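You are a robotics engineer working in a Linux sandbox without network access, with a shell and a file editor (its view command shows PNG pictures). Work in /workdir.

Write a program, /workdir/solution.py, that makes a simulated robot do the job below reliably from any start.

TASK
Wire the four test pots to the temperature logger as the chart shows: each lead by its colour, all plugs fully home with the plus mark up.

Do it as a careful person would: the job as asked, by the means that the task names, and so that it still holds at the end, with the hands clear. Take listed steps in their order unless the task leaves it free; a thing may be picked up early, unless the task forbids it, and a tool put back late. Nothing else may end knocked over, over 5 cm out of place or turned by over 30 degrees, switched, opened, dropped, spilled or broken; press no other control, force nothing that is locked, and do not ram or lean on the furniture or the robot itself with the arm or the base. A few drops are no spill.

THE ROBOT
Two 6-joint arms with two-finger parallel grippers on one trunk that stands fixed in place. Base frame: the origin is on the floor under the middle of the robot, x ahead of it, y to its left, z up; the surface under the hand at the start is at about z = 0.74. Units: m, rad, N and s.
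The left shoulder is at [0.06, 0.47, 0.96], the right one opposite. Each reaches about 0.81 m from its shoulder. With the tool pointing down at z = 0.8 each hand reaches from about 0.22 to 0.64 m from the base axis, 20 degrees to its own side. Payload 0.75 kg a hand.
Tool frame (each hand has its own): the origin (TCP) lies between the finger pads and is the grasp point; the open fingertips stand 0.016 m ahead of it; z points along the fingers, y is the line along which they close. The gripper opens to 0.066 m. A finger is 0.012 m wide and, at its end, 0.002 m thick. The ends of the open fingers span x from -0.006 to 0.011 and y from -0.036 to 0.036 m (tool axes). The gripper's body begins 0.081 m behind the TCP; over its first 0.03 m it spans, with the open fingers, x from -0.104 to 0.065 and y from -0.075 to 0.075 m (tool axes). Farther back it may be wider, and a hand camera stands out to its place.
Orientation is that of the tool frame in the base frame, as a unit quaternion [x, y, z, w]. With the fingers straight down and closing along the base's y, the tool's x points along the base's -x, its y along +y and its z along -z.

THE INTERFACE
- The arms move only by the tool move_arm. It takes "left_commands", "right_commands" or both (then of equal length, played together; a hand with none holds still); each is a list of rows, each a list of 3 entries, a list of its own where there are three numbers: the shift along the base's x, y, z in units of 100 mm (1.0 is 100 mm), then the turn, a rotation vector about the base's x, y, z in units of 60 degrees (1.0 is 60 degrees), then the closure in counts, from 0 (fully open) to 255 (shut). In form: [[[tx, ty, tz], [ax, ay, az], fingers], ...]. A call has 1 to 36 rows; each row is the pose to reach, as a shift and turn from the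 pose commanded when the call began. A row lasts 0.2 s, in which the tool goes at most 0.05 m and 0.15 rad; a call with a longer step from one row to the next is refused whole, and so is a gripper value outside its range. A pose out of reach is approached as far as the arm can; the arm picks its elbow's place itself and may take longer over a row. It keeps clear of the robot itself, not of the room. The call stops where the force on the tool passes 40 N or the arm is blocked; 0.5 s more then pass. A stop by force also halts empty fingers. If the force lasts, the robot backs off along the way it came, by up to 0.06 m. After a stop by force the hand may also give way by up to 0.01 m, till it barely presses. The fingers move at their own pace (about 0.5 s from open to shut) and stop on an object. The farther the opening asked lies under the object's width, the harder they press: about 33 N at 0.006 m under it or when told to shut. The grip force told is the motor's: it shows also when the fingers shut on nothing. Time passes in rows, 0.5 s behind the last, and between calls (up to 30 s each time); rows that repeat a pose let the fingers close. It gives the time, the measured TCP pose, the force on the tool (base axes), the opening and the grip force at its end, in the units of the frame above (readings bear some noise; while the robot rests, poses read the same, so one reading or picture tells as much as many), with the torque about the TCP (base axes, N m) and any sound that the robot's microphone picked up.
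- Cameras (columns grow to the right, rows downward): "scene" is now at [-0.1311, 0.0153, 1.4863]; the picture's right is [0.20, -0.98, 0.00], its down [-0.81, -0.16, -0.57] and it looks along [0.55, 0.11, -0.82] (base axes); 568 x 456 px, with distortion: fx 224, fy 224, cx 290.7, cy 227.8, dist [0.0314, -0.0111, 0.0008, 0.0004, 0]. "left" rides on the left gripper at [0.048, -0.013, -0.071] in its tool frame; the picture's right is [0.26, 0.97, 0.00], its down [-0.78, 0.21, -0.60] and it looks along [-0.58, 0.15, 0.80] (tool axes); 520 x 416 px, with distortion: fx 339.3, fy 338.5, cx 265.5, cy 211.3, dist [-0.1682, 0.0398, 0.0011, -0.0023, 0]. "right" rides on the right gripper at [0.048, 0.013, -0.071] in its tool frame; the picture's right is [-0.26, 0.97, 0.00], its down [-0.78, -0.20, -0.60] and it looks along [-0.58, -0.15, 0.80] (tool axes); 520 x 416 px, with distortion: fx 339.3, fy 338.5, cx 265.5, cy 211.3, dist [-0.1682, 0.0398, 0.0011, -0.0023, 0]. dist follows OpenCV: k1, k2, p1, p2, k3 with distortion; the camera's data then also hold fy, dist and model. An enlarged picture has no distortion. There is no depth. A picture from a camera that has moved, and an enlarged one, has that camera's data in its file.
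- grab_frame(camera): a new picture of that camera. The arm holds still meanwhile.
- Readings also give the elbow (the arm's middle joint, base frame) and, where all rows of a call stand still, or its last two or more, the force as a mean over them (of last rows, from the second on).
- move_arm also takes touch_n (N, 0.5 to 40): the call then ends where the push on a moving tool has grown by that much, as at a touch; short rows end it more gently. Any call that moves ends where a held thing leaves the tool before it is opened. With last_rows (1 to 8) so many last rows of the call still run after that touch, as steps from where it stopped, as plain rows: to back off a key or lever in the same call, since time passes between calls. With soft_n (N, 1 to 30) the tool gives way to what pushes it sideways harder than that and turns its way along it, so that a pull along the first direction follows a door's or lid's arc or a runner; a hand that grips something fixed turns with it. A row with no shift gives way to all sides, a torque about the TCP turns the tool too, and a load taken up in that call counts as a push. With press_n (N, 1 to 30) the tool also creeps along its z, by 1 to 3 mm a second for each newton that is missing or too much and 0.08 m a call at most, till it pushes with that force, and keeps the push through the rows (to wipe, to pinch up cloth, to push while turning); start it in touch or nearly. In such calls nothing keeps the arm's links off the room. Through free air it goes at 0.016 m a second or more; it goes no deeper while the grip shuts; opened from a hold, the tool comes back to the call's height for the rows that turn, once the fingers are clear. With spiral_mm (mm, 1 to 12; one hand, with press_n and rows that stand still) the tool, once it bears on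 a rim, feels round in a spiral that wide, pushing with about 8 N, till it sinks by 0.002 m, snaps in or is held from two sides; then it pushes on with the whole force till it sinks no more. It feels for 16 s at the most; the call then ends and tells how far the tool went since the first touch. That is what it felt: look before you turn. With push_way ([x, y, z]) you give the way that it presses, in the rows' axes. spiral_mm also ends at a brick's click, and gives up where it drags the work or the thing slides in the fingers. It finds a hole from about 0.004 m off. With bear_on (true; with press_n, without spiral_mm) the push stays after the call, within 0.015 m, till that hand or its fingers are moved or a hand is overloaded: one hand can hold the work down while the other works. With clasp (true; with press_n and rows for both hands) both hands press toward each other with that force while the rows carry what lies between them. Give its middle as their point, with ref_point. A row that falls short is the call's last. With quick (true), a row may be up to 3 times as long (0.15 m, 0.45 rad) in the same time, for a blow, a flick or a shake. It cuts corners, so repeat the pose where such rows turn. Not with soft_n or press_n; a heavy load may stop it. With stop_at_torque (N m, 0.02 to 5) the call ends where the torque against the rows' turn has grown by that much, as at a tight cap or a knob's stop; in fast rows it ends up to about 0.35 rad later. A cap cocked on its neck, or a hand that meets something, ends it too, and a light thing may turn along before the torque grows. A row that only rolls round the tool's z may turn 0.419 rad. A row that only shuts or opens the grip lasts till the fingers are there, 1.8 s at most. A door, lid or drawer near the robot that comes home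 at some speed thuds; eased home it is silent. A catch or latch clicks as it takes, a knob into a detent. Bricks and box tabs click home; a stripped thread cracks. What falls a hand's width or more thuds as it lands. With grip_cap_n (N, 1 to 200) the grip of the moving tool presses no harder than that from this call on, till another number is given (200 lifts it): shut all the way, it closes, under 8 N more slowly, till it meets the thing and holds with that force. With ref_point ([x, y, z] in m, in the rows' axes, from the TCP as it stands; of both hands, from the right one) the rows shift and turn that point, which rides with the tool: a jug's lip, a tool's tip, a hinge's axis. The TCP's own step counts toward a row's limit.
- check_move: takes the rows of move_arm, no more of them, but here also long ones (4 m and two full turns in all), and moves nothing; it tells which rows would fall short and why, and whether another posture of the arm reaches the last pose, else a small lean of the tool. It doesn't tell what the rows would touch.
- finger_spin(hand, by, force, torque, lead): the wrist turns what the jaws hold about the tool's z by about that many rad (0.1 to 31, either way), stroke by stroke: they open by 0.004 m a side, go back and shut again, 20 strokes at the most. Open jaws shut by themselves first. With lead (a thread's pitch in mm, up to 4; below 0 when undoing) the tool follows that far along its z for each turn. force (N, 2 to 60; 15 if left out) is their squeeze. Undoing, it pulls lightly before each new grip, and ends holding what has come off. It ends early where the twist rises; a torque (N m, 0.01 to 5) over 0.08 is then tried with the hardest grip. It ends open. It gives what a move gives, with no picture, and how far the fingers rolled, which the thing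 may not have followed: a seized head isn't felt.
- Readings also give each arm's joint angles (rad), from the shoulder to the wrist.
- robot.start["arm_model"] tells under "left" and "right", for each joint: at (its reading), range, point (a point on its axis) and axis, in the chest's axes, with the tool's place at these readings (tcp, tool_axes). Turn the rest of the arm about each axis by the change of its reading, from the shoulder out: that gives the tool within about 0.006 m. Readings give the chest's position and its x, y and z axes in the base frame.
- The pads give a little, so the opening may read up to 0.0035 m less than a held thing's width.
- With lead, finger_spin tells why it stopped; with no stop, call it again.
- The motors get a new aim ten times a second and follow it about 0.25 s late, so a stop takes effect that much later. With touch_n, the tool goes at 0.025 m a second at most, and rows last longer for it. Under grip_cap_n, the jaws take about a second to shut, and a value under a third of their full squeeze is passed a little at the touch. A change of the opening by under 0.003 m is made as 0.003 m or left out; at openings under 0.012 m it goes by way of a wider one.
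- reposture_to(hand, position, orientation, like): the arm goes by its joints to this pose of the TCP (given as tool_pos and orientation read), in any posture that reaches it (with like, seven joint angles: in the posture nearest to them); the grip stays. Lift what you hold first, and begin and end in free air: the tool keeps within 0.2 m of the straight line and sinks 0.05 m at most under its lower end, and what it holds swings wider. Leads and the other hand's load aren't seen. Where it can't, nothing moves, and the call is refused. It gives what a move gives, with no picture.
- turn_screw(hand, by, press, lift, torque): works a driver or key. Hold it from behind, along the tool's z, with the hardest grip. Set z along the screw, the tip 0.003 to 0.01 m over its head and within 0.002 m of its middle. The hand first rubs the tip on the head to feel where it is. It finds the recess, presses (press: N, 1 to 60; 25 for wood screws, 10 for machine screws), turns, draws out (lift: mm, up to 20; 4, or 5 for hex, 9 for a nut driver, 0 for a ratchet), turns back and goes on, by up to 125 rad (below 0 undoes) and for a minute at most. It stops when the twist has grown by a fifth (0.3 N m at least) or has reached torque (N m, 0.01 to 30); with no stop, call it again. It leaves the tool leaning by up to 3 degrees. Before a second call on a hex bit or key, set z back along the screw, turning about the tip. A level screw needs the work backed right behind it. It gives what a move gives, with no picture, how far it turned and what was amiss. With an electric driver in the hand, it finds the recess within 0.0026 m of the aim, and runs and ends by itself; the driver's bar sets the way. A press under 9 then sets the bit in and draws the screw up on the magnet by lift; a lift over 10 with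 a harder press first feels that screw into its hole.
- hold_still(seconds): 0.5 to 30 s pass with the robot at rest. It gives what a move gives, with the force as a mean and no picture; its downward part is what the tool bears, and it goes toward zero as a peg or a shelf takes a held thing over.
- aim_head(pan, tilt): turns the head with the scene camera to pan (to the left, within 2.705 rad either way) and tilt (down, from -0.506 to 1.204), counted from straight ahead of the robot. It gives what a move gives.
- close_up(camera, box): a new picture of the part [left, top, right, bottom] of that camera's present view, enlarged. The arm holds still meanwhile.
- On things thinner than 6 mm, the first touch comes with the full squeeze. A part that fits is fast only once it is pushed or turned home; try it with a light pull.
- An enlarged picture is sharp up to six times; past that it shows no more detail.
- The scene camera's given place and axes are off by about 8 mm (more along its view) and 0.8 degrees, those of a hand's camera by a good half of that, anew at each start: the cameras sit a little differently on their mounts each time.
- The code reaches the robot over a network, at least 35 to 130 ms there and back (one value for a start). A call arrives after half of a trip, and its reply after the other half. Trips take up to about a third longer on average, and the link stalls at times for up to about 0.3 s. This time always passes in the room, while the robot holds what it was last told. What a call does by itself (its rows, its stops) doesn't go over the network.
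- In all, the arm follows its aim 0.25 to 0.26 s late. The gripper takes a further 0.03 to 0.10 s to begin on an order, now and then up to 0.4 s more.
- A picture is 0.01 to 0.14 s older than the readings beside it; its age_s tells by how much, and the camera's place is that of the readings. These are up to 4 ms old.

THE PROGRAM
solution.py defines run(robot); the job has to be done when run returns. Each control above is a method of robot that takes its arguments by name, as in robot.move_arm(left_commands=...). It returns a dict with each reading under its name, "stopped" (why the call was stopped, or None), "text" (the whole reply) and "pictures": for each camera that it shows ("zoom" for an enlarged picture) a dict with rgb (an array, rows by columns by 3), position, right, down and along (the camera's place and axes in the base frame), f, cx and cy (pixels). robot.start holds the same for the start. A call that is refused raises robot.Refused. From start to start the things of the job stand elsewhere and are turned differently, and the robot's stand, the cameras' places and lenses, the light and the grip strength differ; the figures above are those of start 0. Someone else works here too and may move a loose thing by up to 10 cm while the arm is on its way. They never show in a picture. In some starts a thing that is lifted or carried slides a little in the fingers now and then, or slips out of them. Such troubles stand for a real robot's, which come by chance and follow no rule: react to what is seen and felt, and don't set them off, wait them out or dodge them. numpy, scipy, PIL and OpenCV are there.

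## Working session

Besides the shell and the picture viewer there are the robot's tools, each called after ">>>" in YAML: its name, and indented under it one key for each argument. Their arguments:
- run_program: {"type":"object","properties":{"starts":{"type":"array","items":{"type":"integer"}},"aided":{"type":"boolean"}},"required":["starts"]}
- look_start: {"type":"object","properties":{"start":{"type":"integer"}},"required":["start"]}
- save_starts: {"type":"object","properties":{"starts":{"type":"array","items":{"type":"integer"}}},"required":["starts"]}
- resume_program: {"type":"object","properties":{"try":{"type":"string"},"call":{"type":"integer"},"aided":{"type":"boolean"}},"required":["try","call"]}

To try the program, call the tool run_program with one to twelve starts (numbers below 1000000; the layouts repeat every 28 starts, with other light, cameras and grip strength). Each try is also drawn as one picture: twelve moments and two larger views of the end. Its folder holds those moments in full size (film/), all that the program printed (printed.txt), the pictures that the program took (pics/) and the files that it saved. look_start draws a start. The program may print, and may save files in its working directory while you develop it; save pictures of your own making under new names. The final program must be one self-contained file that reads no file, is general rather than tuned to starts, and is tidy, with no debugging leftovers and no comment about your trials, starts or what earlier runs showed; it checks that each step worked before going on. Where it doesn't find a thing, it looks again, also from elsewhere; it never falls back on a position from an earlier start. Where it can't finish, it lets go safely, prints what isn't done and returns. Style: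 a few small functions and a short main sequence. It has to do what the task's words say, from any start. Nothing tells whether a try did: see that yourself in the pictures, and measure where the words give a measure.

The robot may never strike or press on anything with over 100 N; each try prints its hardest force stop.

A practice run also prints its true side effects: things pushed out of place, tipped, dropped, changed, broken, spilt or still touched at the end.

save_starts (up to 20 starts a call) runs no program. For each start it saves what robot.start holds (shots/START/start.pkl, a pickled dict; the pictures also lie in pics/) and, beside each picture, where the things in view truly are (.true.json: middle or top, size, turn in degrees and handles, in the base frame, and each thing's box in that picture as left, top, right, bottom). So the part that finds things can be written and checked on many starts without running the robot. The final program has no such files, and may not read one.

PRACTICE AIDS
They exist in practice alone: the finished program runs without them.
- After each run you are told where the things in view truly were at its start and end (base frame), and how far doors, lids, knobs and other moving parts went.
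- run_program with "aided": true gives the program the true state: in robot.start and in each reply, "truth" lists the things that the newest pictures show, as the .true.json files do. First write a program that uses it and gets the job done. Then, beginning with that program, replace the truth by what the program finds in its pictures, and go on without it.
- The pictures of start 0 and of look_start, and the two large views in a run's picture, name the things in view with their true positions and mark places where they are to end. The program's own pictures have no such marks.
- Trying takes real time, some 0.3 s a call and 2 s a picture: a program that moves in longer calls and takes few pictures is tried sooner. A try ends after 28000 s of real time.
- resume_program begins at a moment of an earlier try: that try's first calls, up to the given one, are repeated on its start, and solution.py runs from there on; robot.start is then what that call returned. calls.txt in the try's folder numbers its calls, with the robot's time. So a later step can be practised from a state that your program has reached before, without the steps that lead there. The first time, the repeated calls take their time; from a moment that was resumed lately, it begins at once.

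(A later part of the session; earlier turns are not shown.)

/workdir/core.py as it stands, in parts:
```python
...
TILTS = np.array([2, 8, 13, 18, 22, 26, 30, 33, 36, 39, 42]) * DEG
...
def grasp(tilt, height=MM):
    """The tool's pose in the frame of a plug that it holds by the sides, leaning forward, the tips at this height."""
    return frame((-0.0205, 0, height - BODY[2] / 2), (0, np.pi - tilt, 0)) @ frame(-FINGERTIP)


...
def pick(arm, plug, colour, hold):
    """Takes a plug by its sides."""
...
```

```bash
cd /workdir && sed -n 720,1045p core.py
```

```text
    if not near:
        raise Setback(f"the {colour} plug is not where it was")
    seen, plus = fit_plug(view, near[0], colour, (8, 8, 5, 2, 2, 6))
    if not plus:
        raise Setback(f"the {colour} plug doesn't show its plus mark")
    return frame(apply(seen, MIDDLE), (0, 0, yaw(seen))) @ frame(-MIDDLE)


def sight_held(arm, colour):
    """Finds how the plug sits in the fingers; gives the picture that shows it."""
    view = arm.zoom(apply(arm.pose @ arm.held, (0.004, 0, 0.004)), 1.6)
    plug, plus = fit_plug(view, arm.pose @ arm.held, colour, (3, 1, 2, 1, 5, 1))
    if not plus:
        raise Setback(f"the {colour} plug sits badly in the fingers")
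    arm.held = inv(arm.pose) @ plug
    view.cover(apply(plug, np.vstack([SHELL, [(PIN, y, 2.5 * MM) for y in (-0.008, 0.008)]])))
    return view


def pick(arm, plug, colour, hold):
    """Takes a plug by its sides."""
    arm.move(plug @ frame((-0.01, 0, 0.05)) @ hold, pace=0.03)
    for height in (0.03, 0.015):
        plug = sight_plug(arm, plug, colour)
        arm.move(raised(plug, height) @ hold)
    arm.open_to(NARROW_GAP)
    plug = sight_plug(arm, plug, colour)
    arm.move(raised(plug, 0.008) @ hold, plug @ hold, free=False)
    arm.open_to(0)
    if abs(arm.gap - BODY[1] + MM) > 1.5 * MM:
        raise Setback(f"the fingers did not close on the {colour} plug's sides")
    arm.held = inv(arm.pose) @ plug
    sight_held(arm, colour)


def carry(arm, goal, row):
    """Brings the held plug to a pose, low over the table and behind the plugs that are already in."""
    start = arm.pose @ arm.held
    start = row @ frame((min(0, -0.075 - (inv(row) @ start)[0, 3]), 0, 0)) @ inv(row) @ start
    lift, over = (raised(pose, row[2, 3] + 0.018 - pose[2, 3]) for pose in (start, goal))
    first = raised(start, min(0.018, lift[2, 3] - start[2, 3]))
    arm.move(*(pose @ inv(arm.held) for pose in (first, lift, over, goal)))


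def put_down(arm, spot, row):
    carry(arm, raised(spot, 0.015), row)
    arm.move(spot @ inv(arm.held), pace=0.005, free=False)


def sight_socket(arm, colour, name, guess):
    """The pose of the socket that lies ahead of the held plug."""
    seen, _ = find_socket(sight_held(arm, colour), guess, name, 22 if name.startswith("CH") else 35, (8, 2.5))
    return arm.level(seen, guess)


def line_up(arm, colour, socket, stands):
    """Steers the pins into the holes, looking again at each distance; gives the socket's pose."""
    for stand in stands:
        arm.move(socket @ frame((-stand, 0, 0)) @ inv(arm.held), pace=0.005)
        view = sight_held(arm, colour)
        with contextlib.suppress(Setback):
            socket = fit_holes(view, socket, (2, 0.1))
    arm.move(*(socket @ frame((-stand, 0, 0)) @ inv(arm.held) for stand in (0.016, 0.008)), pace=0.002, free=False)
    return socket


def depth(arm, socket):
    return (inv(socket) @ arm.pose @ arm.held)[0, 3]


def press_home(arm, socket):
    """Pushes straight on, harder and harder; tells whether the plug snapped in."""
    force = 0
    for _ in range(16):
        if depth(arm, socket) < -0.0117 or arm.stopped:
            break
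        force = min(force + np.clip((36 - norm(arm.force)) / 2, -2, 3.5), 27)
        with contextlib.suppress(Setback):
            arm.push(socket @ frame((depth(arm, socket) + MM, 0, 0)), force)
        if "snap" in arm.heard:
            return True
    return False


def draw_out(arm, socket):
    """Pulls the pins straight out of the holes."""
    for force in np.arange(1, 24, 2):
        if depth(arm, socket) > -0.016:
            arm.push(socket @ frame((depth(arm, socket) - 2 * MM, 0, 0)), -force)
    arm.glide(arm.joints)


def plug_in(arm, bench, colour, name):
    """Brings the held plug before its socket, lines it up and presses it home."""
    guess = arm.shift @ bench.sockets[name]

    def look_from(aside):
        carry(arm, guess @ frame((-0.09, arm.mount[1, 3], -0.004)) @ frame(aside), arm.shift @ bench.row)
        return sight_socket(arm, colour, name, guess)

    socket = first_to_work(look_from, np.array([(0, 0, 0), (0, 0, -12), (0, 15, -12), (0, -15, -12)]) * MM)
    for stands in [(0.06, 0.04, 0.029, 0.022)] + 4 * [(0.035, 0.027, 0.022)]:
        try:
            socket = line_up(arm, colour, socket, stands)
            if press_home(arm, socket):
                return
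        finally:
            if "snap" not in arm.heard and arm.gap > 0.02:
                draw_out(arm, socket)
    raise Setback(f"the {colour} plug did not go into {name}")


def let_go(arm):
    """Takes all load off the hand, opens it and draws it up and away."""
    arm.held = None
    arm.glide(arm.joints)
    arm.open_to(max(0.04, arm.gap))
    back = 0.04 * (arm.pose[0, 3] > 0.38)
    arm.move(frame((-back / 8, 0, 0.025)) @ arm.pose, frame((-back, 0, 0.07)) @ arm.pose)
    arm.grip = 0
    arm.park()


# ---------------------------------------------------------------- planning

def course(ends):
    """The outline of a lead between two plugs, bent as little as may be from its loop at rest."""
    start, end = (apply(plug, (-TAIL, 0, 0))[:2] for plug in ends)
    share = (np.arange(len(LOOP)) + 0.5) / len(LOOP)
    give = np.minimum.outer(share, share) - np.outer(share, share)
    headings = rest = LOOP + yaw(ends[0]) + share * (yaw(ends[1]) - yaw(ends[0]))
    for _ in range(10):
        steps = -LEAD / len(LOOP) * np.array([np.cos(headings), np.sin(headings)])
        slopes = np.array([-steps[1], steps[0]])
        miss = end - start - steps.sum(1) + slopes @ (headings - rest)
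        pull = np.linalg.solve(slopes @ give @ slopes.T + 1e-6 * np.eye(2), miss)
        headings = (headings + rest + give @ slopes.T @ pull) / 2
    return np.vstack([ends[0][:2, 3], start, start + steps.cumsum(1).T, ends[1][:2, 3]]).astype(np.float32)


def covers(loop, plug, margin=0):
    """Whether a plug lies inside a lead's loop, or too near it for the fingers."""
    return any(cv2.pointPolygonTest(loop, apply(plug, (x, 0, 0))[:2], True) > -room - margin
               for x, room in ((-0.017, 0.032), (0.008, 0.01)))


class Lead:
    """A lead's sockets and plugs from left to right; `home` and `loose` tell which ends are done and which can be taken."""

    def __init__(self, bench, colour):
        self.colour, self.others = colour, [other for other in COLOURS if other != colour]
        self.names = sorted(bench.chart[colour], key=ROW.get, reverse=True)
        self.goals = [bench.sockets[name] for name in self.names]
        self.wide = ROW[self.names[0]] - ROW[self.names[1]] > 0.25
        self.ends, self.home, self.stuck, self.loose = list(self.goals), set(), [], []
        self.failures = np.zeros((2, 2, len(TILTS)))

    def find(self, bench):
        """Looks up both plugs on the bench; tells whether they are there."""
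        self.home = {end for end in self.home if bench.holds(self.names[end], self.colour, -0.017)}
        self.stuck = [end for end in (0, 1) if end not in self.home
                      and any(bench.holds(self.names[end], self.colour, depth) for depth in (-0.019, -0.025, -0.031))]
        lying = [end for end in (0, 1) if end not in self.home and end not in self.stuck]
        plugs = dict(zip(lying, bench.loose(self.colour, len(lying))))
        self.ends = [plugs.get(end, goal @ frame((-0.006 * (end in self.stuck), 0, 0))) for end, goal in enumerate(self.goals)]
        self.loose = self.stuck + lying if len(plugs) == len(lying) else []
        return len(plugs) == len(lying)

    def with_end(self, end, pose):
        return course([pose if other == end else self.ends[other] for other in (0, 1)])

    def allows(self, end, pose):
        """Whether one end can go there without dragging or passing the other."""
        way = pose[:3, 3] - self.ends[1 - end][:3, 3]
        return 0.055 < norm(way) < SPAN and way[1] * (-1 if end else 1) > 0.025


class Planner:
    """Chooses the moves: wide leads first, each lead laid over the earlier ones and never onto a loose plug."""

    def __init__(self, arms, bench):
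        self.arms, self.bench = arms, bench
        self.leads = [Lead(bench, colour) for colour in bench.chart]
        places = table_grid((0.31, bench.row[0, 3] - 0.08), (-0.46, 0.58), 0.015).reshape(-1, 3)
        self.spots = [(frame(place), self.strains(frame(place))) for place in places]

    def survey(self):
        for gaze in GAZES:
            self.bench.survey(gaze)
            if all([lead.find(self.bench) for lead in self.leads]):
                break

    def strains(self, plug):
        """For each arm and tilt, how awkward it is to hold a plug at this pose."""
        at_socket = plug[2, 3] > TABLE + SOCKET_HEIGHT / 2
        tools = [plug @ grasp(tilt) for tilt in TILTS]
        barred = [self.bench.clashes(tool) or at_socket and not 20 < tilt / DEG < 37 for tool, tilt in zip(tools, TILTS)]
        strains = [[arm.strain(arm.shift @ tool) for tool in tools] for arm in self.arms]
        return np.where(barred, np.inf, strains + ((TILTS / DEG - 26) / 12) ** 2)

    def ways(self, lead, end, pose):
        """For each arm and tilt, the cost of taking a lead's end to a pose."""
        return self.strains(lead.ends[end]) + self.strains(pose) + 3 * lead.failures[end]

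    def buried(self, lead, loop):
        """The loose plugs of other leads on which a lead would come to lie."""
        return [(other, end) for other in self.leads if other is not lead
                for end in other.loose if covers(loop, other.ends[end])]

    def can_seat(self, lead, end):
        return lead.allows(end, lead.goals[end]) and self.ways(lead, end, lead.goals[end]).min() < 25

    def best_spot(self, lead, end, loops, aside=0):
        """The best place for a plug on the way to its socket, with `aside` more room to the loops; and its worth."""
        here, there = self.strains(lead.ends[end]) + 3 * lead.failures[end], self.strains(lead.goals[end])

        def remoteness(pose, strains):
            return min((strains + there).min(), 15) + 70 * abs(pose[1, 3] - lead.goals[end][1, 3])

        def cost(spot, strains):
            room = min(self.bench.clearance(spot, lead.others), 0.015 + self.bench.clearance(spot, [lead.colour]))
            return ((here + strains).min() + remoteness(spot, strains) + (max(0.04 - room, 0) / 0.007) ** 2
                    + (20 if loops else 5) * len(self.buried(lead, lead.with_end(end, spot)))
                    + 100 * any(covers(loop, pose, 0.012) for loop in loops for pose in (spot, frame((0, aside, 0)) @ spot)))

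        def helps(spot, strains):
            return norm(spot[:3, 3] - lead.ends[end][:3, 3]) > 0.03 if loops else remoteness(spot, strains) < now - 2

        now = remoteness(lead.ends[end], self.strains(lead.ends[end]))
        least, spot = min(((cost(*option), option[0]) for option in self.spots if lead.allows(end, option[0]) and helps(*option)),
                          key=lambda option: option[0], default=(np.inf, None))
        return now - least, lead, end, spot

    def clear_away(self, plugs, loops):
        """The move that takes one of these plugs out of the loops, or makes room for that."""
        for lead, end in plugs:
            if lead.wide and self.can_seat(lead, end) and not self.buried(lead, lead.with_end(end, lead.goals[end])):
                return 0, lead, end, None
        moves = []
        for lead, end in plugs:
            avoid = loops + [course(ends) for other in self.leads if other.wide and not lead.wide for ends in (other.ends, other.goals)]
            moves.append(self.best_spot(lead, end, avoid))
            if moves[-1][0] < -40 and 1 - end in lead.loose:
                moves.append(self.best_spot(lead, 1 - end, avoid, -0.06 if end else 0.06))
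        return max(moves, key=lambda move: move[0])

    def move_for(self, lead):
        """The worth of the best move toward this lead's wiring, its lead and end, and its spot unless it is the socket."""
        loops = [course(lead.goals)]
        for end in sorted(lead.loose, key=lambda end: lead.names[end]):
            if not self.buried(lead, loops[0]) and self.can_seat(lead, end):
                loops.append(lead.with_end(end, lead.goals[end]))
                if not self.buried(lead, loops[-1]):
                    return 0, lead, end, None
        in_the_way = self.buried(lead, loops[0]) or self.buried(lead, loops[-1])
        if in_the_way:
            return self.clear_away(in_the_way, [loops[0], loops[-1], course(lead.ends)])
        return max((self.best_spot(lead, end, []) for end in lead.loose), key=lambda move: move[0])

    def next_move(self):
        def rank(lead):
            return not lead.wide, len(self.buried(lead, course(lead.goals))), -len(lead.home)

        moves = (self.move_for(lead) for lead in sorted(self.leads, key=rank) if lead.loose)
        return next((move[1:] for move in moves if move[0] > -np.inf), None)


# ---------------------------------------------------------------- the job

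def move_plug(planner, lead, end, spot):
    """Takes one end of a lead to a spot on the table or, without one, into its socket."""
    bench, plug = planner.bench, lead.ends[end]
    ways = planner.ways(lead, end, lead.goals[end] if spot is None else spot)
    side, tilt = np.unravel_index(ways.argmin(), ways.shape)
    arm, hemmed_in = planner.arms[side], bench.clearance(plug, lead.others, (-0.02, -0.012)) < 0.024
    try:
        pick(arm, arm.shift @ plug, lead.colour, grasp(TILTS[tilt], 4.5 * MM if hemmed_in else MM))
        if end in lead.stuck:
            draw_out(arm, arm.pose @ arm.held)
        if spot is None:
            plug_in(arm, bench, lead.colour, lead.names[end])
            lead.home.add(end)
        else:
            put_down(arm, arm.shift @ spot, arm.shift @ bench.row)
        lead.failures[end] = 0
    except Setback as setback:
        print(f"trying again: {setback}")
        lead.failures[end, side, tilt] += 1
        if arm.held is not None and arm.gap > 0.02:
            with contextlib.suppress(Setback):
                put_down(arm, arm.shift @ plug, arm.shift @ bench.row)
    first_to_work(let_go, 3 * [arm])


def wire_up(robot, arms):
    """Does the job; gives the sockets that are still open."""
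    for arm in arms:
        arm.park()
        arm.calibrate()
    bench = first_to_work(lambda gaze: Bench(robot, gaze), GAZES)
    for arm in arms:
        first_to_work(lambda back: get_bearings(arm, bench, back), (0.125, 0.15, 0.11))
        arm.park()
    planner = Planner(arms, bench)
    planner.survey()
    for _ in range(24):
        move = planner.next_move()
        if move is None or sum(lead.failures.sum() for lead in planner.leads) > 3:
            break
        move_plug(planner, *move)
        planner.survey()
    return [name for lead in planner.leads for end, name in enumerate(lead.names) if end not in lead.home]


def run(robot):
    arms = [Arm(robot, side) for side in ("left", "right")]
    try:
        still_open = wire_up(robot, arms)
        print(f"not done: no plug is home in {', '.join(still_open)}" if still_open else "all eight plugs are home")
    except (Setback, robot.Refused) as trouble:
        print(f"not done: the wiring was broken off, as {trouble}")
        for arm in arms:
            with contextlib.suppress(Setback, robot.Refused):
                let_go(arm)
```

```bash
cd /workdir && cat exp1.py && cat stub.py && cat dbg.py && cat rec.py
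```

```text
import sys,os,re; sys.path.insert(0,'/workdir')
import core, dbg
from core import *
from rec import Rec
from dbg import log,show
CASES=[('yellow',1,'CH 3'),('yellow',0,'pot 1'),('yellow',0,'pot 2'),('yellow',1,'CH 1'),('purple',0,'CH 2'),('purple',0,'CH 4'),('purple',1,'pot 3'),('purple',1,'pot 4')]
def where(arm,socket): return (inv(socket)@arm.pose@arm.held)[:3,3]
def run(robot):
    robot=Rec(robot); dbg.hook(robot)
    k=int(round(robot.start['pictures']['left']['f']*1000+robot.start['pictures']['scene']['position'][0]*1e5))
    rng=np.random.default_rng(abs(k))
    os.makedirs('/workdir/claims',exist_ok=True)
    for i in range(99):
        try: os.close(os.open(f'/workdir/claims/{i}',os.O_CREAT|os.O_EXCL)); break
        except FileExistsError: pass
    colour,end,name=CASES[i%8]
    arms=[Arm(robot,s) for s in ('left','right')]
    for arm in arms: arm.park(); arm.calibrate()
    bench=first_to_work(lambda g:Bench(robot,g),GAZES)
    for arm in arms:
        first_to_work(lambda back: get_bearings(arm, bench, back), (0.125, 0.15, 0.11)); arm.park()
    P=Planner(arms,bench); P.survey()
    lead=[l for l in P.leads if l.colour==colour][0]
    ways=P.ways(lead,end,bench.sockets[name]); side,tilt=np.unravel_index(ways.argmin(),ways.shape); arm=arms[side]
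    log('CASE',name,arm.side)
    pick(arm,arm.shift@lead.ends[end],colour,grasp(TILTS[tilt]))
    guess=arm.shift@bench.sockets[name]
    def look_from(aside):
        carry(arm, guess @ frame((-0.09, arm.mount[1, 3], -0.004)) @ frame(aside), arm.shift @ bench.row)
        return sight_socket(arm, colour, name, guess)
    socket=first_to_work(look_from, np.array([(0, 0, 0), (0, 0, -12), (0, 15, -12), (0, -15, -12)]) * MM)
    go=lambda *ps,**k: arm.move(*(socket@frame(p)@inv(arm.held) for p in ps),**k)
    stands=(0.06,0.04,0.029,0.022)
    for trial in range(24):
        for stand in stands:
            go((-stand,0,0),pace=0.005); view=sight_held(arm,colour)
            with contextlib.suppress(Setback): socket=fit_holes(view,socket,(2,0.1))
        stands=(0.033,0.023); dbg.state['s']=socket
        a=rng.uniform(0,7); off=(trial%2)*0.8*MM*np.array([np.cos(a),np.sin(a)])
        go((-0.016,*off),(-0.009,*off),pace=0.002,free=False)
        kind='ABC'[(trial//2)%3]; h=where(arm,socket); held=offset(np.eye(4),dbg.state['hold']@arm.held)
        log('TRIAL',name,kind,'off',off*1000,'at',h*1000,arm.force,'pitch',round(held[4]/DEG,1))
        for n in range(5):
            if h[0]>-0.0113: break
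            way=-h[1:]/norm(h[1:])
            if kind=='A': go((h[0]+2*MM,*way*1.2*MM),pace=0.002,free=False)
            if kind=='B': go((h[0]+4*MM,*way*1.2*MM),pace=0.002,free=False)
            if kind=='C': go((h[0]-1.5*MM,0,0),(h[0]+4*MM,*way*0.6*MM),pace=0.002,free=False)
            h=where(arm,socket); log('NUDGE',n,h*1000,arm.force)
        if 'snap' in arm.heard: break
        draw_out(arm,socket)
    let_go(arm)
import sys; sys.path.insert(0,'/workdir')
import core, dbg
from rec import Rec
def run(robot):
    robot=Rec(robot); dbg.hook(robot); core.run(robot)
"""development only: overlays and printing"""
import core, cv2, numpy as np, os, sys
from core import *
np.set_printoptions(precision=1,suppress=True,linewidth=200)
def show(T): v=offset(np.eye(4),T); return f'{v[:3]*1000} {v[3:]/DEG}'
OUT='ov'; count=[0]; LOG=[None]; ROBOT=[None]
def log(*a):
    if LOG[0] is None: LOG[0]=open('log.txt','w')
    print(f'#{ROBOT[0].n}',*a,file=LOG[0],flush=True)
def save(im,tag):
    os.makedirs(OUT,exist_ok=True); count[0]+=1
    cv2.imwrite(f'{OUT}/{ROBOT[0].n:03d}{tag}.jpg',im[::-1,::-1,::-1] if im.shape[1]<=520 else im[...,::-1],[1,90])
def P(p): return tuple(int(round(v*16)) for v in p)
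def draw_plug(im,view,pose,col=(255,0,0)):
    pts=view.project(apply(pose,SHELL)); h=cv2.convexHull(np.round(pts*16).astype(np.int32))
    cv2.polylines(im,[h],True,col,1,cv2.LINE_AA,4)
    for m in (PLUS,MINUS,(PIN,0.0055,0),(PIN,-0.0055,0)): cv2.circle(im,P(view.project(apply(pose,m))),32,col,1,cv2.LINE_AA,4)
state={}
def wrap(obj,name,after=None,before=None):
    if not hasattr(obj,name): return
    f=getattr(obj,name)
    def g(*a,**k):
        if before: before(*a,**k)
        try: r=f(*a,**k)
        except Setback as e:
            log(name,'FAILED',e); raise
        if after: after(r,*a,**k)
        return r
    setattr(obj,name,g)
def hook(robot):
    ROBOT[0]=robot; LOG[0]=None
    if state.get('hooked'): return
    state['hooked']=True
    f0,s0=core.fit_plug,core.find_socket
    def fit_plug(view,guess,colour,*a,**k):
        im=view.rgb.copy(); hand=im.shape[1]<=520
        try: r=f0(view,guess,colour,*a,**k)
        except Setback:
            draw_plug(im,view,guess,(0,0,255)); save(im,'plugfail'); raise
        if hand: draw_plug(im,view,r[0]); save(im,'plug'); state['plug']=(view,r[0])
        if not r[1]: log('  no plus')
        return r
    def find_socket(view,guess,socket,*a,**k):
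        im=view.rgb.copy(); im[view.clear==0,2]//=2
        def draw(p,col):
            for m in core.marks_of(socket): cv2.circle(im,P(view.project(apply(p,(0,m[0]*MM,m[1]*MM)))),32,col,1,cv2.LINE_AA,4)
        mine=state.get('plug',(None,))[0] is view
        try: r=s0(view,guess,socket,*a,**k)
        except Setback:
            if mine: log('   sock none','at',show(inv(guess)@state['plug'][1]))
            draw(guess,(0,0,255)); save(im,'sockfail'); raise
        if im.shape[1]<=520: log('   sock',r[1],show(inv(guess)@r[0]),*(['at',show(inv(r[0])@state['plug'][1])] if mine else []))
        draw(r[0],(255,0,0)); save(im,'sock'); return r
    core.fit_plug=fit_plug; core.find_socket=find_socket
    h0=core.fit_holes
    def fit_holes(view,guess,*a,**k):
        im=view.rgb.copy(); im[view.clear==0,2]//=2
        def draw(p,col):
            for y,z,area,_ in HOLES:
                t=np.linspace(0,6.28,9); r=np.sqrt(area/np.pi)
                for q in view.project(apply(p,np.c_[0*t,y+r*np.cos(t),r*np.sin(t)]*MM)): cv2.circle(im,P(q),8,col,1,cv2.LINE_AA,4)
        try: r=h0(view,guess,*a,**k)
        except Setback:
            log('   holes none','at',show(inv(guess)@state['plug'][1])); draw(guess,(0,0,255)); save(im,'holesfail'); raise
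        log('   holes',(inv(guess)@r)[:3,3]*1000,'at',show(inv(r)@state['plug'][1])); state['sock']=r
        draw(r,(255,0,0)); save(im,'holes'); return r
    core.fit_holes=fit_holes
    wrap(core,'get_bearings',lambda r,arm,*a: log('bearings',arm.side,(arm.shift[:3,3]*1000),'err',arm.error/DEG,'mount',(arm.mount-arm.given_mount)[:3,3]*1000))
    wrap(core,'read_chart',lambda r,*a: log('chart',r))
    wrap(core,'sight_plug',lambda r,arm,guess,*a: log('   plug',(inv(guess)@r)[:3,3]*1000,round(yaw(inv(guess)@r)/DEG),'q',arm.joints[2:5].round(2).tolist()))
    def b(arm,plug,colour,hold,*a): state['hold']=hold; log(' pick',arm.side,colour,round(np.arctan2(hold[0,2],-hold[2,2])/DEG),'tip',round(apply(hold,FINGERTIP)[2]*1000+6.35,1))
    wrap(core,'pick',lambda r,arm,*a: log('  held',show(state['hold']@arm.held),'gap',arm.gap),b)
    def b(arm,bench,colour,name,*a): log(' plug_in',name)
    wrap(core,'plug_in',lambda r,*a: log(' HOME'),b)
    def a_(r,arm,*a): state['s']=r; log('  entered',show(inv(r)@arm.pose@arm.held),arm.force,'held',show(state['hold']@arm.held),'q',arm.joints[2:5].round(2).tolist())
    wrap(core,'line_up',a_)
    def b(arm,socket): state['s']=socket; log('  draw_out')
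    wrap(core,'draw_out',None,b)
    def a_(r,arm,*a):
        log('   push',round(float(a[1]),1),show(inv(state['s'])@arm.pose@arm.held),arm.force,arm.heard)
    wrap(core.Arm,'push',a_)
    def a_(r,arm,*a):
        if arm.heard and 'snap' not in arm.heard: log('  HEARD',arm.heard)
    wrap(core.Arm,'send',a_)
    wrap(core,'put_down',lambda r,arm,spot,*a: log('  put',show(inv(spot)@arm.pose@arm.held),arm.force))
    def a_(r,p,*a):
        if r:
            lead,end,spot=r
            log('MOVE',lead.colour,lead.names[end],'from',(lead.ends[end][:2,3]*1000).round(),round(yaw(lead.ends[end])/DEG),'to','socket' if spot is None else (spot[:2,3]*1000).round(),*(['STUCK'] if lead.stuck else []))
        draw_map(p.bench,p.leads,r)
    wrap(core.Planner,'next_move',a_)
    def a_(r,lead,*a):
        if not r: log('MISSING',lead.colour)
    wrap(core.Lead,'find',a_)
    wrap(core,'sight_held'); wrap(core,'sight_socket')
def draw_map(bench,leads,move=None):
    g=table_grid((0.2,0.6),(-0.5,0.6),1.4*MM)
    im=np.max([t.sample(g) for t in bench.tiles],0)[::-1,::-1].copy()
    px=lambda p: P(((g[0,-1,1]-p[1])/1.4/MM,(g[-1,0,0]-p[0])/1.4/MM))
    def box(T,col): cv2.polylines(im,[np.array([px(apply(T,(x,y,0))) for x,y in ((0,.0125),(.015,0),(0,-.0125),(-.034,-.0125),(-.034,.0125))])],True,col,1,cv2.LINE_AA,4)
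    for l in leads:
        for e in l.loose: box(l.ends[e],(0,0,0))
    if move:
        l,e,spot=move; to=l.goals[e] if spot is None else spot
        box(to,(255,0,0)); cv2.line(im,px(l.ends[e][:3,3]),px(to[:3,3]),(255,0,0),1,cv2.LINE_AA,4)
    save(im,'map')
"""development only: records every call and reply; replays them"""
import pickle, numpy as np, cv2, time
class Rec:
    def __init__(s,robot):
        s._r=robot; s.start=robot.start; s.Refused=robot.Refused; s.f=open('rec.pkl','wb'); s._dump(('start',{},robot.start)); s.n=0; s.truth=robot.start.get('truth')
    def _dump(s,e):
        r=dict(e[2]); r['pictures']={k:{**v,'rgb':cv2.imencode('.png',v['rgb'])[1]} for k,v in r.get('pictures',{}).items()}
        pickle.dump((e[0],e[1],r),s.f); s.f.flush()
    def __getattr__(s,name):
        def call(**kw):
            r=getattr(s._r,name)(**kw); s.n+=1; s.last=r
            if r.get('truth'): s.truth=r['truth']
            s._dump((name,kw,r)); return r
        return call
def load(run):
    out=[]
    with open(f'/workdir/runs/{run}/rec.pkl','rb') as f:
        while True:
            try: e=pickle.load(f)
            except EOFError: break
            for v in e[2]['pictures'].values(): v['rgb']=cv2.imdecode(v['rgb'],1)
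            out.append(e)
    return out
class Replay:
    class Refused(Exception): pass
    def __init__(s,run):
        s.log=load(run); s.start=s.log[0][2]; s.n=0; s.truth=s.start.get('truth')
    def __getattr__(s,name):
        def call(**kw):
            s.n+=1
            if s.n>=len(s.log): raise SystemExit('end of record')
            e=s.log[s.n]
            if e[0]!=name: raise SystemExit(f'diverged at {s.n}: {name} for {e[0]}')
            s.last=e[2]
            if e[2].get('truth'): s.truth=e[2]['truth']
            return e[2]
        return call
```

```bash
cd /workdir && python3 - <<'E'
s=open('exp1.py').read()
s=s.replace("    pick(arm,arm.shift@lead.ends[end],colour,grasp(TILTS[tilt]))","    core.pick(arm,arm.shift@lead.ends[end],colour,grasp(TILTS[tilt]))")
s=s.replace("range(24)","range(20)")
open('exp1.py','w').write(s)
E
cp exp1.py solution.py; rm -rf claims; grep -h -A3 "entered" runs/020_start50/log.txt | head -60
```

```text
grep: runs/020_start50/log.txt: No such file or directory
```

>>> run_program:
  starts: [22,50,78,106,134,162,190,218]

```text
start 22: the program ran to its end; ended at 358 s after 242 calls; force stops 0; side effects: none; picture: runs/022_start22/film.png
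truly, at the start (base frame, m): yellow lead middle [0.313, 0.22, 0.742]; yellow plug middle [0.424, 0.208, 0.746], turned -115.0 degrees; yellow plug middle [0.395, 0.144, 0.746], turned -115.0 degrees; green lead middle [0.34, -0.273, 0.742]; green plug middle [0.427, -0.204, 0.746], turned -70.0 degrees; green plug middle [0.451, -0.27, 0.746], turned -70.0 degrees; orange lead middle [0.328, 0.428, 0.742]; orange plug middle [0.439, 0.437, 0.746], turned -104.0 degrees; orange plug middle [0.422, 0.369, 0.746], turned -104.0 degrees; purple lead middle [0.341, -0.056, 0.742]; purple plug middle [0.453, -0.063, 0.746], turned -112.0 degrees; purple plug middle [0.427, -0.128, 0.746], turned -112.0 degrees
truly, at the end (base frame, m): yellow lead middle [0.352, 0.157, 0.742]; yellow plug middle [0.425, 0.206, 0.746], turned -94.0 degrees; yellow plug middle [0.495, 0.109, 0.746], turned -99.0 degrees; green lead middle [0.34, -0.273, 0.742]; green plug middle [0.427, -0.204, 0.746], turned -70.0 degrees; green plug middle [0.451, -0.27, 0.746], turned -70.0 degrees; orange lead middle [0.328, 0.428, 0.742]; orange plug middle [0.439, 0.437, 0.746], turned -104.0 degrees; orange plug middle [0.422, 0.369, 0.746], turned -104.0 degrees; purple lead middle [0.341, -0.056, 0.742]; purple plug middle [0.453, -0.063, 0.746], turned -112.0 degrees; purple plug middle [0.427, -0.128, 0.746], turned -112.0 degrees

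start 50: the program ran to its end; ended at 399 s after 271 calls; force stops 0; side effects: none; picture: runs/022_start50/film.png
truly, at the start (base frame, m): yellow lead middle [0.313, 0.22, 0.742]; yellow plug middle [0.424, 0.208, 0.746], turned -115.0 degrees; yellow plug middle [0.395, 0.144, 0.746], turned -115.0 degrees; green lead middle [0.34, -0.273, 0.742]; green plug middle [0.427, -0.204, 0.746], turned -70.0 degrees; green plug middle [0.451, -0.27, 0.746], turned -70.0 degrees; orange lead middle [0.328, 0.428, 0.742]; orange plug middle [0.439, 0.437, 0.746], turned -104.0 degrees; orange plug middle [0.422, 0.369, 0.746], turned -104.0 degrees; purple lead middle [0.341, -0.056, 0.742]; purple plug middle [0.453, -0.063, 0.746], turned -112.0 degrees; purple plug middle [0.427, -0.128, 0.746], turned -112.0 degrees
truly, at the end (base frame, m): yellow lead middle [0.355, 0.065, 0.744]; yellow plug middle [0.426, 0.201, 0.746], turned -45.0 degrees; yellow plug middle [0.491, -0.001, 0.746], turned -101.0 degrees; green lead middle [0.34, -0.273, 0.742]; green plug middle [0.427, -0.204, 0.746], turned -70.0 degrees; green plug middle [0.451, -0.27, 0.746], turned -70.0 degrees; orange lead middle [0.328, 0.428, 0.742]; orange plug middle [0.439, 0.437, 0.746], turned -104.0 degrees; orange plug middle [0.422, 0.369, 0.746], turned -104.0 degrees; purple lead middle [0.341, -0.056, 0.742]; purple plug middle [0.453, -0.063, 0.746], turned -112.0 degrees; purple plug middle [0.427, -0.128, 0.746], turned -112.0 degrees

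start 78: the program crashed; ended at 393 s after 297 calls; force stops 1, the hardest at 40 N; side effects: yellow lead a is still touched; picture: runs/022_start78/film.png
truly, at the start (base frame, m): yellow lead middle [0.313, 0.22, 0.742]; yellow plug middle [0.424, 0.208, 0.746], turned -115.0 degrees; yellow plug middle [0.395, 0.144, 0.746], turned -115.0 degrees; green lead middle [0.34, -0.273, 0.742]; green plug middle [0.427, -0.204, 0.746], turned -70.0 degrees; green plug middle [0.451, -0.27, 0.746], turned -70.0 degrees; orange lead middle [0.327, 0.428, 0.742]; orange plug middle [0.439, 0.437, 0.746], turned -104.0 degrees; orange plug middle [0.422, 0.369, 0.746], turned -104.0 degrees; purple lead middle [0.341, -0.056, 0.742]; purple plug middle [0.453, -0.063, 0.746], turned -112.0 degrees; purple plug middle [0.427, -0.128, 0.746], turned -112.0 degrees
truly, at the end (base frame, m): yellow lead middle [0.343, 0.217, 0.749]; yellow plug middle [0.497, 0.221, 0.78], turned -89.0 degrees; yellow plug middle [0.395, 0.144, 0.746], turned -115.0 degrees; green lead middle [0.34, -0.273, 0.742]; green plug middle [0.427, -0.204, 0.746], turned -70.0 degrees; green plug middle [0.451, -0.27, 0.746], turned -70.0 degrees; orange lead middle [0.327, 0.428, 0.742]; orange plug middle [0.439, 0.437, 0.746], turned -104.0 degrees; orange plug middle [0.422, 0.369, 0.746], turned -104.0 degrees; purple lead middle [0.341, -0.056, 0.742]; purple plug middle [0.453, -0.063, 0.746], turned -112.0 degrees; purple plug middle [0.427, -0.128, 0.746], turned -112.0 degrees; wiring chart middle [0.812, 0.015, 0.903], turned -93.0 degrees
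Traceback (most recent call last):
  File "solution.py", line 40, in run
    go((-0.016,*off),(-0.009,*off),pace=0.002,free=False)
    ~~^^^^^^^^^^^^^^^^^^^^^^^^^^^^^^^^^^^^^^^^^^^^^^^^^^^
  File "solution.py", line 32, in <lambda>
    go=lambda *ps,**k: arm.move(*(socket@frame(p)@inv(arm.held) for p in ps),**k)
                       ~~~~~~~~^^^^^^^^^^^^^^^^^^^^^^^^^^^^^^^^^^^^^^^^^^^^^^^^^^
  File "/workdir/core.py", line 502, in move
    self.send(aims[1:])
    ~~~~~~~~~^^^^^^^^^^
  File "/workdir/dbg.py", line 24, in g
    try: r=f(*a,**k)
           ~^^^^^^^^
  File "/workdir/core.py", line 487, in send
    raise Setback(f"the {self.side} arm {self.stopped}")
core.Setback: the left arm stopped in row 13 (left hand): the force on the tool passed its limit at 40 N (the readings are from after the stop); the commanded pose is now the measured one

start 106: the program ran to its end; ended at 380 s after 263 calls; force stops 0; side effects: none; picture: runs/022_start106/film.png
truly, at the start (base frame, m): yellow lead middle [0.313, 0.22, 0.742]; yellow plug middle [0.424, 0.208, 0.746], turned -115.0 degrees; yellow plug middle [0.395, 0.144, 0.746], turned -115.0 degrees; green lead middle [0.34, -0.273, 0.742]; green plug middle [0.427, -0.204, 0.746], turned -70.0 degrees; green plug middle [0.451, -0.27, 0.746], turned -70.0 degrees; orange lead middle [0.327, 0.428, 0.742]; orange plug middle [0.439, 0.437, 0.746], turned -104.0 degrees; orange plug middle [0.422, 0.369, 0.746], turned -104.0 degrees; purple lead middle [0.341, -0.056, 0.742]; purple plug middle [0.453, -0.063, 0.746], turned -112.0 degrees; purple plug middle [0.427, -0.128, 0.746], turned -112.0 degrees
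truly, at the end (base frame, m): yellow lead middle [0.313, 0.22, 0.742]; yellow plug middle [0.424, 0.208, 0.746], turned -115.0 degrees; yellow plug middle [0.395, 0.144, 0.746], turned -115.0 degrees; green lead middle [0.34, -0.273, 0.742]; green plug middle [0.427, -0.204, 0.746], turned -70.0 degrees; green plug middle [0.451, -0.27, 0.746], turned -70.0 degrees; orange lead middle [0.327, 0.428, 0.742]; orange plug middle [0.439, 0.437, 0.746], turned -104.0 degrees; orange plug middle [0.422, 0.369, 0.746], turned -104.0 degrees; purple lead middle [0.353, -0.057, 0.742]; purple plug middle [0.486, -0.05, 0.746], turned -101.0 degrees; purple plug middle [0.427, -0.128, 0.746], turned -111.0 degrees

start 134: the program ran to its end; ended at 309 s after 223 calls; force stops 0; side effects: none; picture: runs/022_start134/film.png
truly, at the start (base frame, m): yellow lead middle [0.313, 0.22, 0.742]; yellow plug middle [0.424, 0.208, 0.746], turned -115.0 degrees; yellow plug middle [0.395, 0.144, 0.746], turned -115.0 degrees; green lead middle [0.34, -0.273, 0.742]; green plug middle [0.427, -0.204, 0.746], turned -70.0 degrees; green plug middle [0.451, -0.27, 0.746], turned -70.0 degrees; orange lead middle [0.328, 0.428, 0.742]; orange plug middle [0.439, 0.437, 0.746], turned -104.0 degrees; orange plug middle [0.422, 0.369, 0.746], turned -104.0 degrees; purple lead middle [0.341, -0.056, 0.742]; purple plug middle [0.453, -0.063, 0.746], turned -112.0 degrees; purple plug middle [0.427, -0.128, 0.746], turned -112.0 degrees
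truly, at the end (base frame, m): yellow lead middle [0.313, 0.22, 0.742]; yellow plug middle [0.424, 0.208, 0.746], turned -115.0 degrees; yellow plug middle [0.395, 0.144, 0.746], turned -115.0 degrees; green lead middle [0.339, -0.274, 0.742]; green plug middle [0.427, -0.204, 0.746], turned -70.0 degrees; green plug middle [0.451, -0.27, 0.746], turned -70.0 degrees; orange lead middle [0.328, 0.428, 0.742]; orange plug middle [0.439, 0.437, 0.746], turned -104.0 degrees; orange plug middle [0.422, 0.369, 0.746], turned -104.0 degrees; purple lead middle [0.367, -0.102, 0.742]; purple plug middle [0.453, -0.064, 0.746], turned -102.0 degrees; purple plug middle [0.493, -0.164, 0.746], turned -103.0 degrees

start 162: the program ran to its end; ended at 361 s after 278 calls; force stops 0; side effects: none; picture: runs/022_start162/film.png
truly, at the start (base frame, m): yellow lead middle [0.313, 0.22, 0.742]; yellow plug middle [0.424, 0.208, 0.746], turned -115.0 degrees; yellow plug middle [0.395, 0.144, 0.746], turned -115.0 degrees; green lead middle [0.34, -0.273, 0.742]; green plug middle [0.427, -0.204, 0.746], turned -70.0 degrees; green plug middle [0.451, -0.27, 0.746], turned -70.0 degrees; orange lead middle [0.328, 0.428, 0.742]; orange plug middle [0.439, 0.437, 0.746], turned -104.0 degrees; orange plug middle [0.422, 0.369, 0.746], turned -104.0 degrees; purple lead middle [0.341, -0.056, 0.742]; purple plug middle [0.453, -0.063, 0.746], turned -112.0 degrees; purple plug middle [0.427, -0.128, 0.746], turned -112.0 degrees
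truly, at the end (base frame, m): yellow lead middle [0.345, 0.286, 0.747]; yellow plug middle [0.497, 0.339, 0.748], turned -83.0 degrees; yellow plug middle [0.396, 0.146, 0.746], turned -138.0 degrees; green lead middle [0.34, -0.273, 0.742]; green plug middle [0.427, -0.204, 0.746], turned -70.0 degrees; green plug middle [0.451, -0.27, 0.746], turned -70.0 degrees; orange lead middle [0.328, 0.428, 0.742]; orange plug middle [0.439, 0.437, 0.746], turned -104.0 degrees; orange plug middle [0.422, 0.369, 0.746], turned -104.0 degrees; purple lead middle [0.341, -0.056, 0.742]; purple plug middle [0.453, -0.063, 0.746], turned -112.0 degrees; purple plug middle [0.427, -0.128, 0.746], turned -112.0 degrees

start 190: the program ran to its end; ended at 381 s after 261 calls; force stops 0; side effects: none; picture: runs/022_start190/film.png
truly, at the start (base frame, m): yellow lead middle [0.313, 0.22, 0.742]; yellow plug middle [0.424, 0.208, 0.746], turned -115.0 degrees; yellow plug middle [0.395, 0.144, 0.746], turned -115.0 degrees; green lead middle [0.34, -0.273, 0.742]; green plug middle [0.427, -0.204, 0.746], turned -70.0 degrees; green plug middle [0.451, -0.27, 0.746], turned -70.0 degrees; orange lead middle [0.328, 0.428, 0.742]; orange plug middle [0.439, 0.437, 0.746], turned -104.0 degrees; orange plug middle [0.422, 0.369, 0.746], turned -104.0 degrees; purple lead middle [0.341, -0.056, 0.742]; purple plug middle [0.453, -0.063, 0.746], turned -112.0 degrees; purple plug middle [0.427, -0.128, 0.746], turned -112.0 degrees
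truly, at the end (base frame, m): yellow lead middle [0.313, 0.22, 0.742]; yellow plug middle [0.424, 0.208, 0.746], turned -115.0 degrees; yellow plug middle [0.395, 0.144, 0.746], turned -115.0 degrees; green lead middle [0.34, -0.273, 0.742]; green plug middle [0.427, -0.204, 0.746], turned -70.0 degrees; green plug middle [0.451, -0.27, 0.746], turned -70.0 degrees; orange lead middle [0.328, 0.428, 0.742]; orange plug middle [0.439, 0.437, 0.746], turned -104.0 degrees; orange plug middle [0.422, 0.369, 0.746], turned -104.0 degrees; purple lead middle [0.355, -0.004, 0.742]; purple plug middle [0.493, 0.043, 0.746], turned -88.0 degrees; purple plug middle [0.427, -0.127, 0.746], turned -127.0 degrees

start 218: the program ran to its end; ended at 300 s after 233 calls; force stops 0; side effects: none; picture: runs/022_start218/film.png
truly, at the start (base frame, m): yellow lead middle [0.313, 0.22, 0.742]; yellow plug middle [0.424, 0.208, 0.746], turned -115.0 degrees; yellow plug middle [0.395, 0.144, 0.746], turned -115.0 degrees; green lead middle [0.34, -0.273, 0.742]; green plug middle [0.427, -0.204, 0.746], turned -70.0 degrees; green plug middle [0.451, -0.27, 0.746], turned -70.0 degrees; orange lead middle [0.328, 0.428, 0.742]; orange plug middle [0.439, 0.437, 0.746], turned -104.0 degrees; orange plug middle [0.422, 0.369, 0.746], turned -104.0 degrees; purple lead middle [0.341, -0.056, 0.742]; purple plug middle [0.453, -0.063, 0.746], turned -112.0 degrees; purple plug middle [0.427, -0.128, 0.746], turned -112.0 degrees
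truly, at the end (base frame, m): yellow lead middle [0.313, 0.22, 0.742]; yellow plug middle [0.424, 0.208, 0.746], turned -115.0 degrees; yellow plug middle [0.395, 0.144, 0.746], turned -115.0 degrees; green lead middle [0.34, -0.273, 0.742]; green plug middle [0.427, -0.204, 0.746], turned -70.0 degrees; green plug middle [0.451, -0.27, 0.746], turned -70.0 degrees; orange lead middle [0.328, 0.428, 0.742]; orange plug middle [0.439, 0.437, 0.746], turned -104.0 degrees; orange plug middle [0.422, 0.369, 0.746], turned -104.0 degrees; purple lead middle [0.37, -0.212, 0.746]; purple plug middle [0.453, -0.071, 0.746], turned -44.0 degrees; purple plug middle [0.495, -0.284, 0.749], turned -98.0 degrees
```

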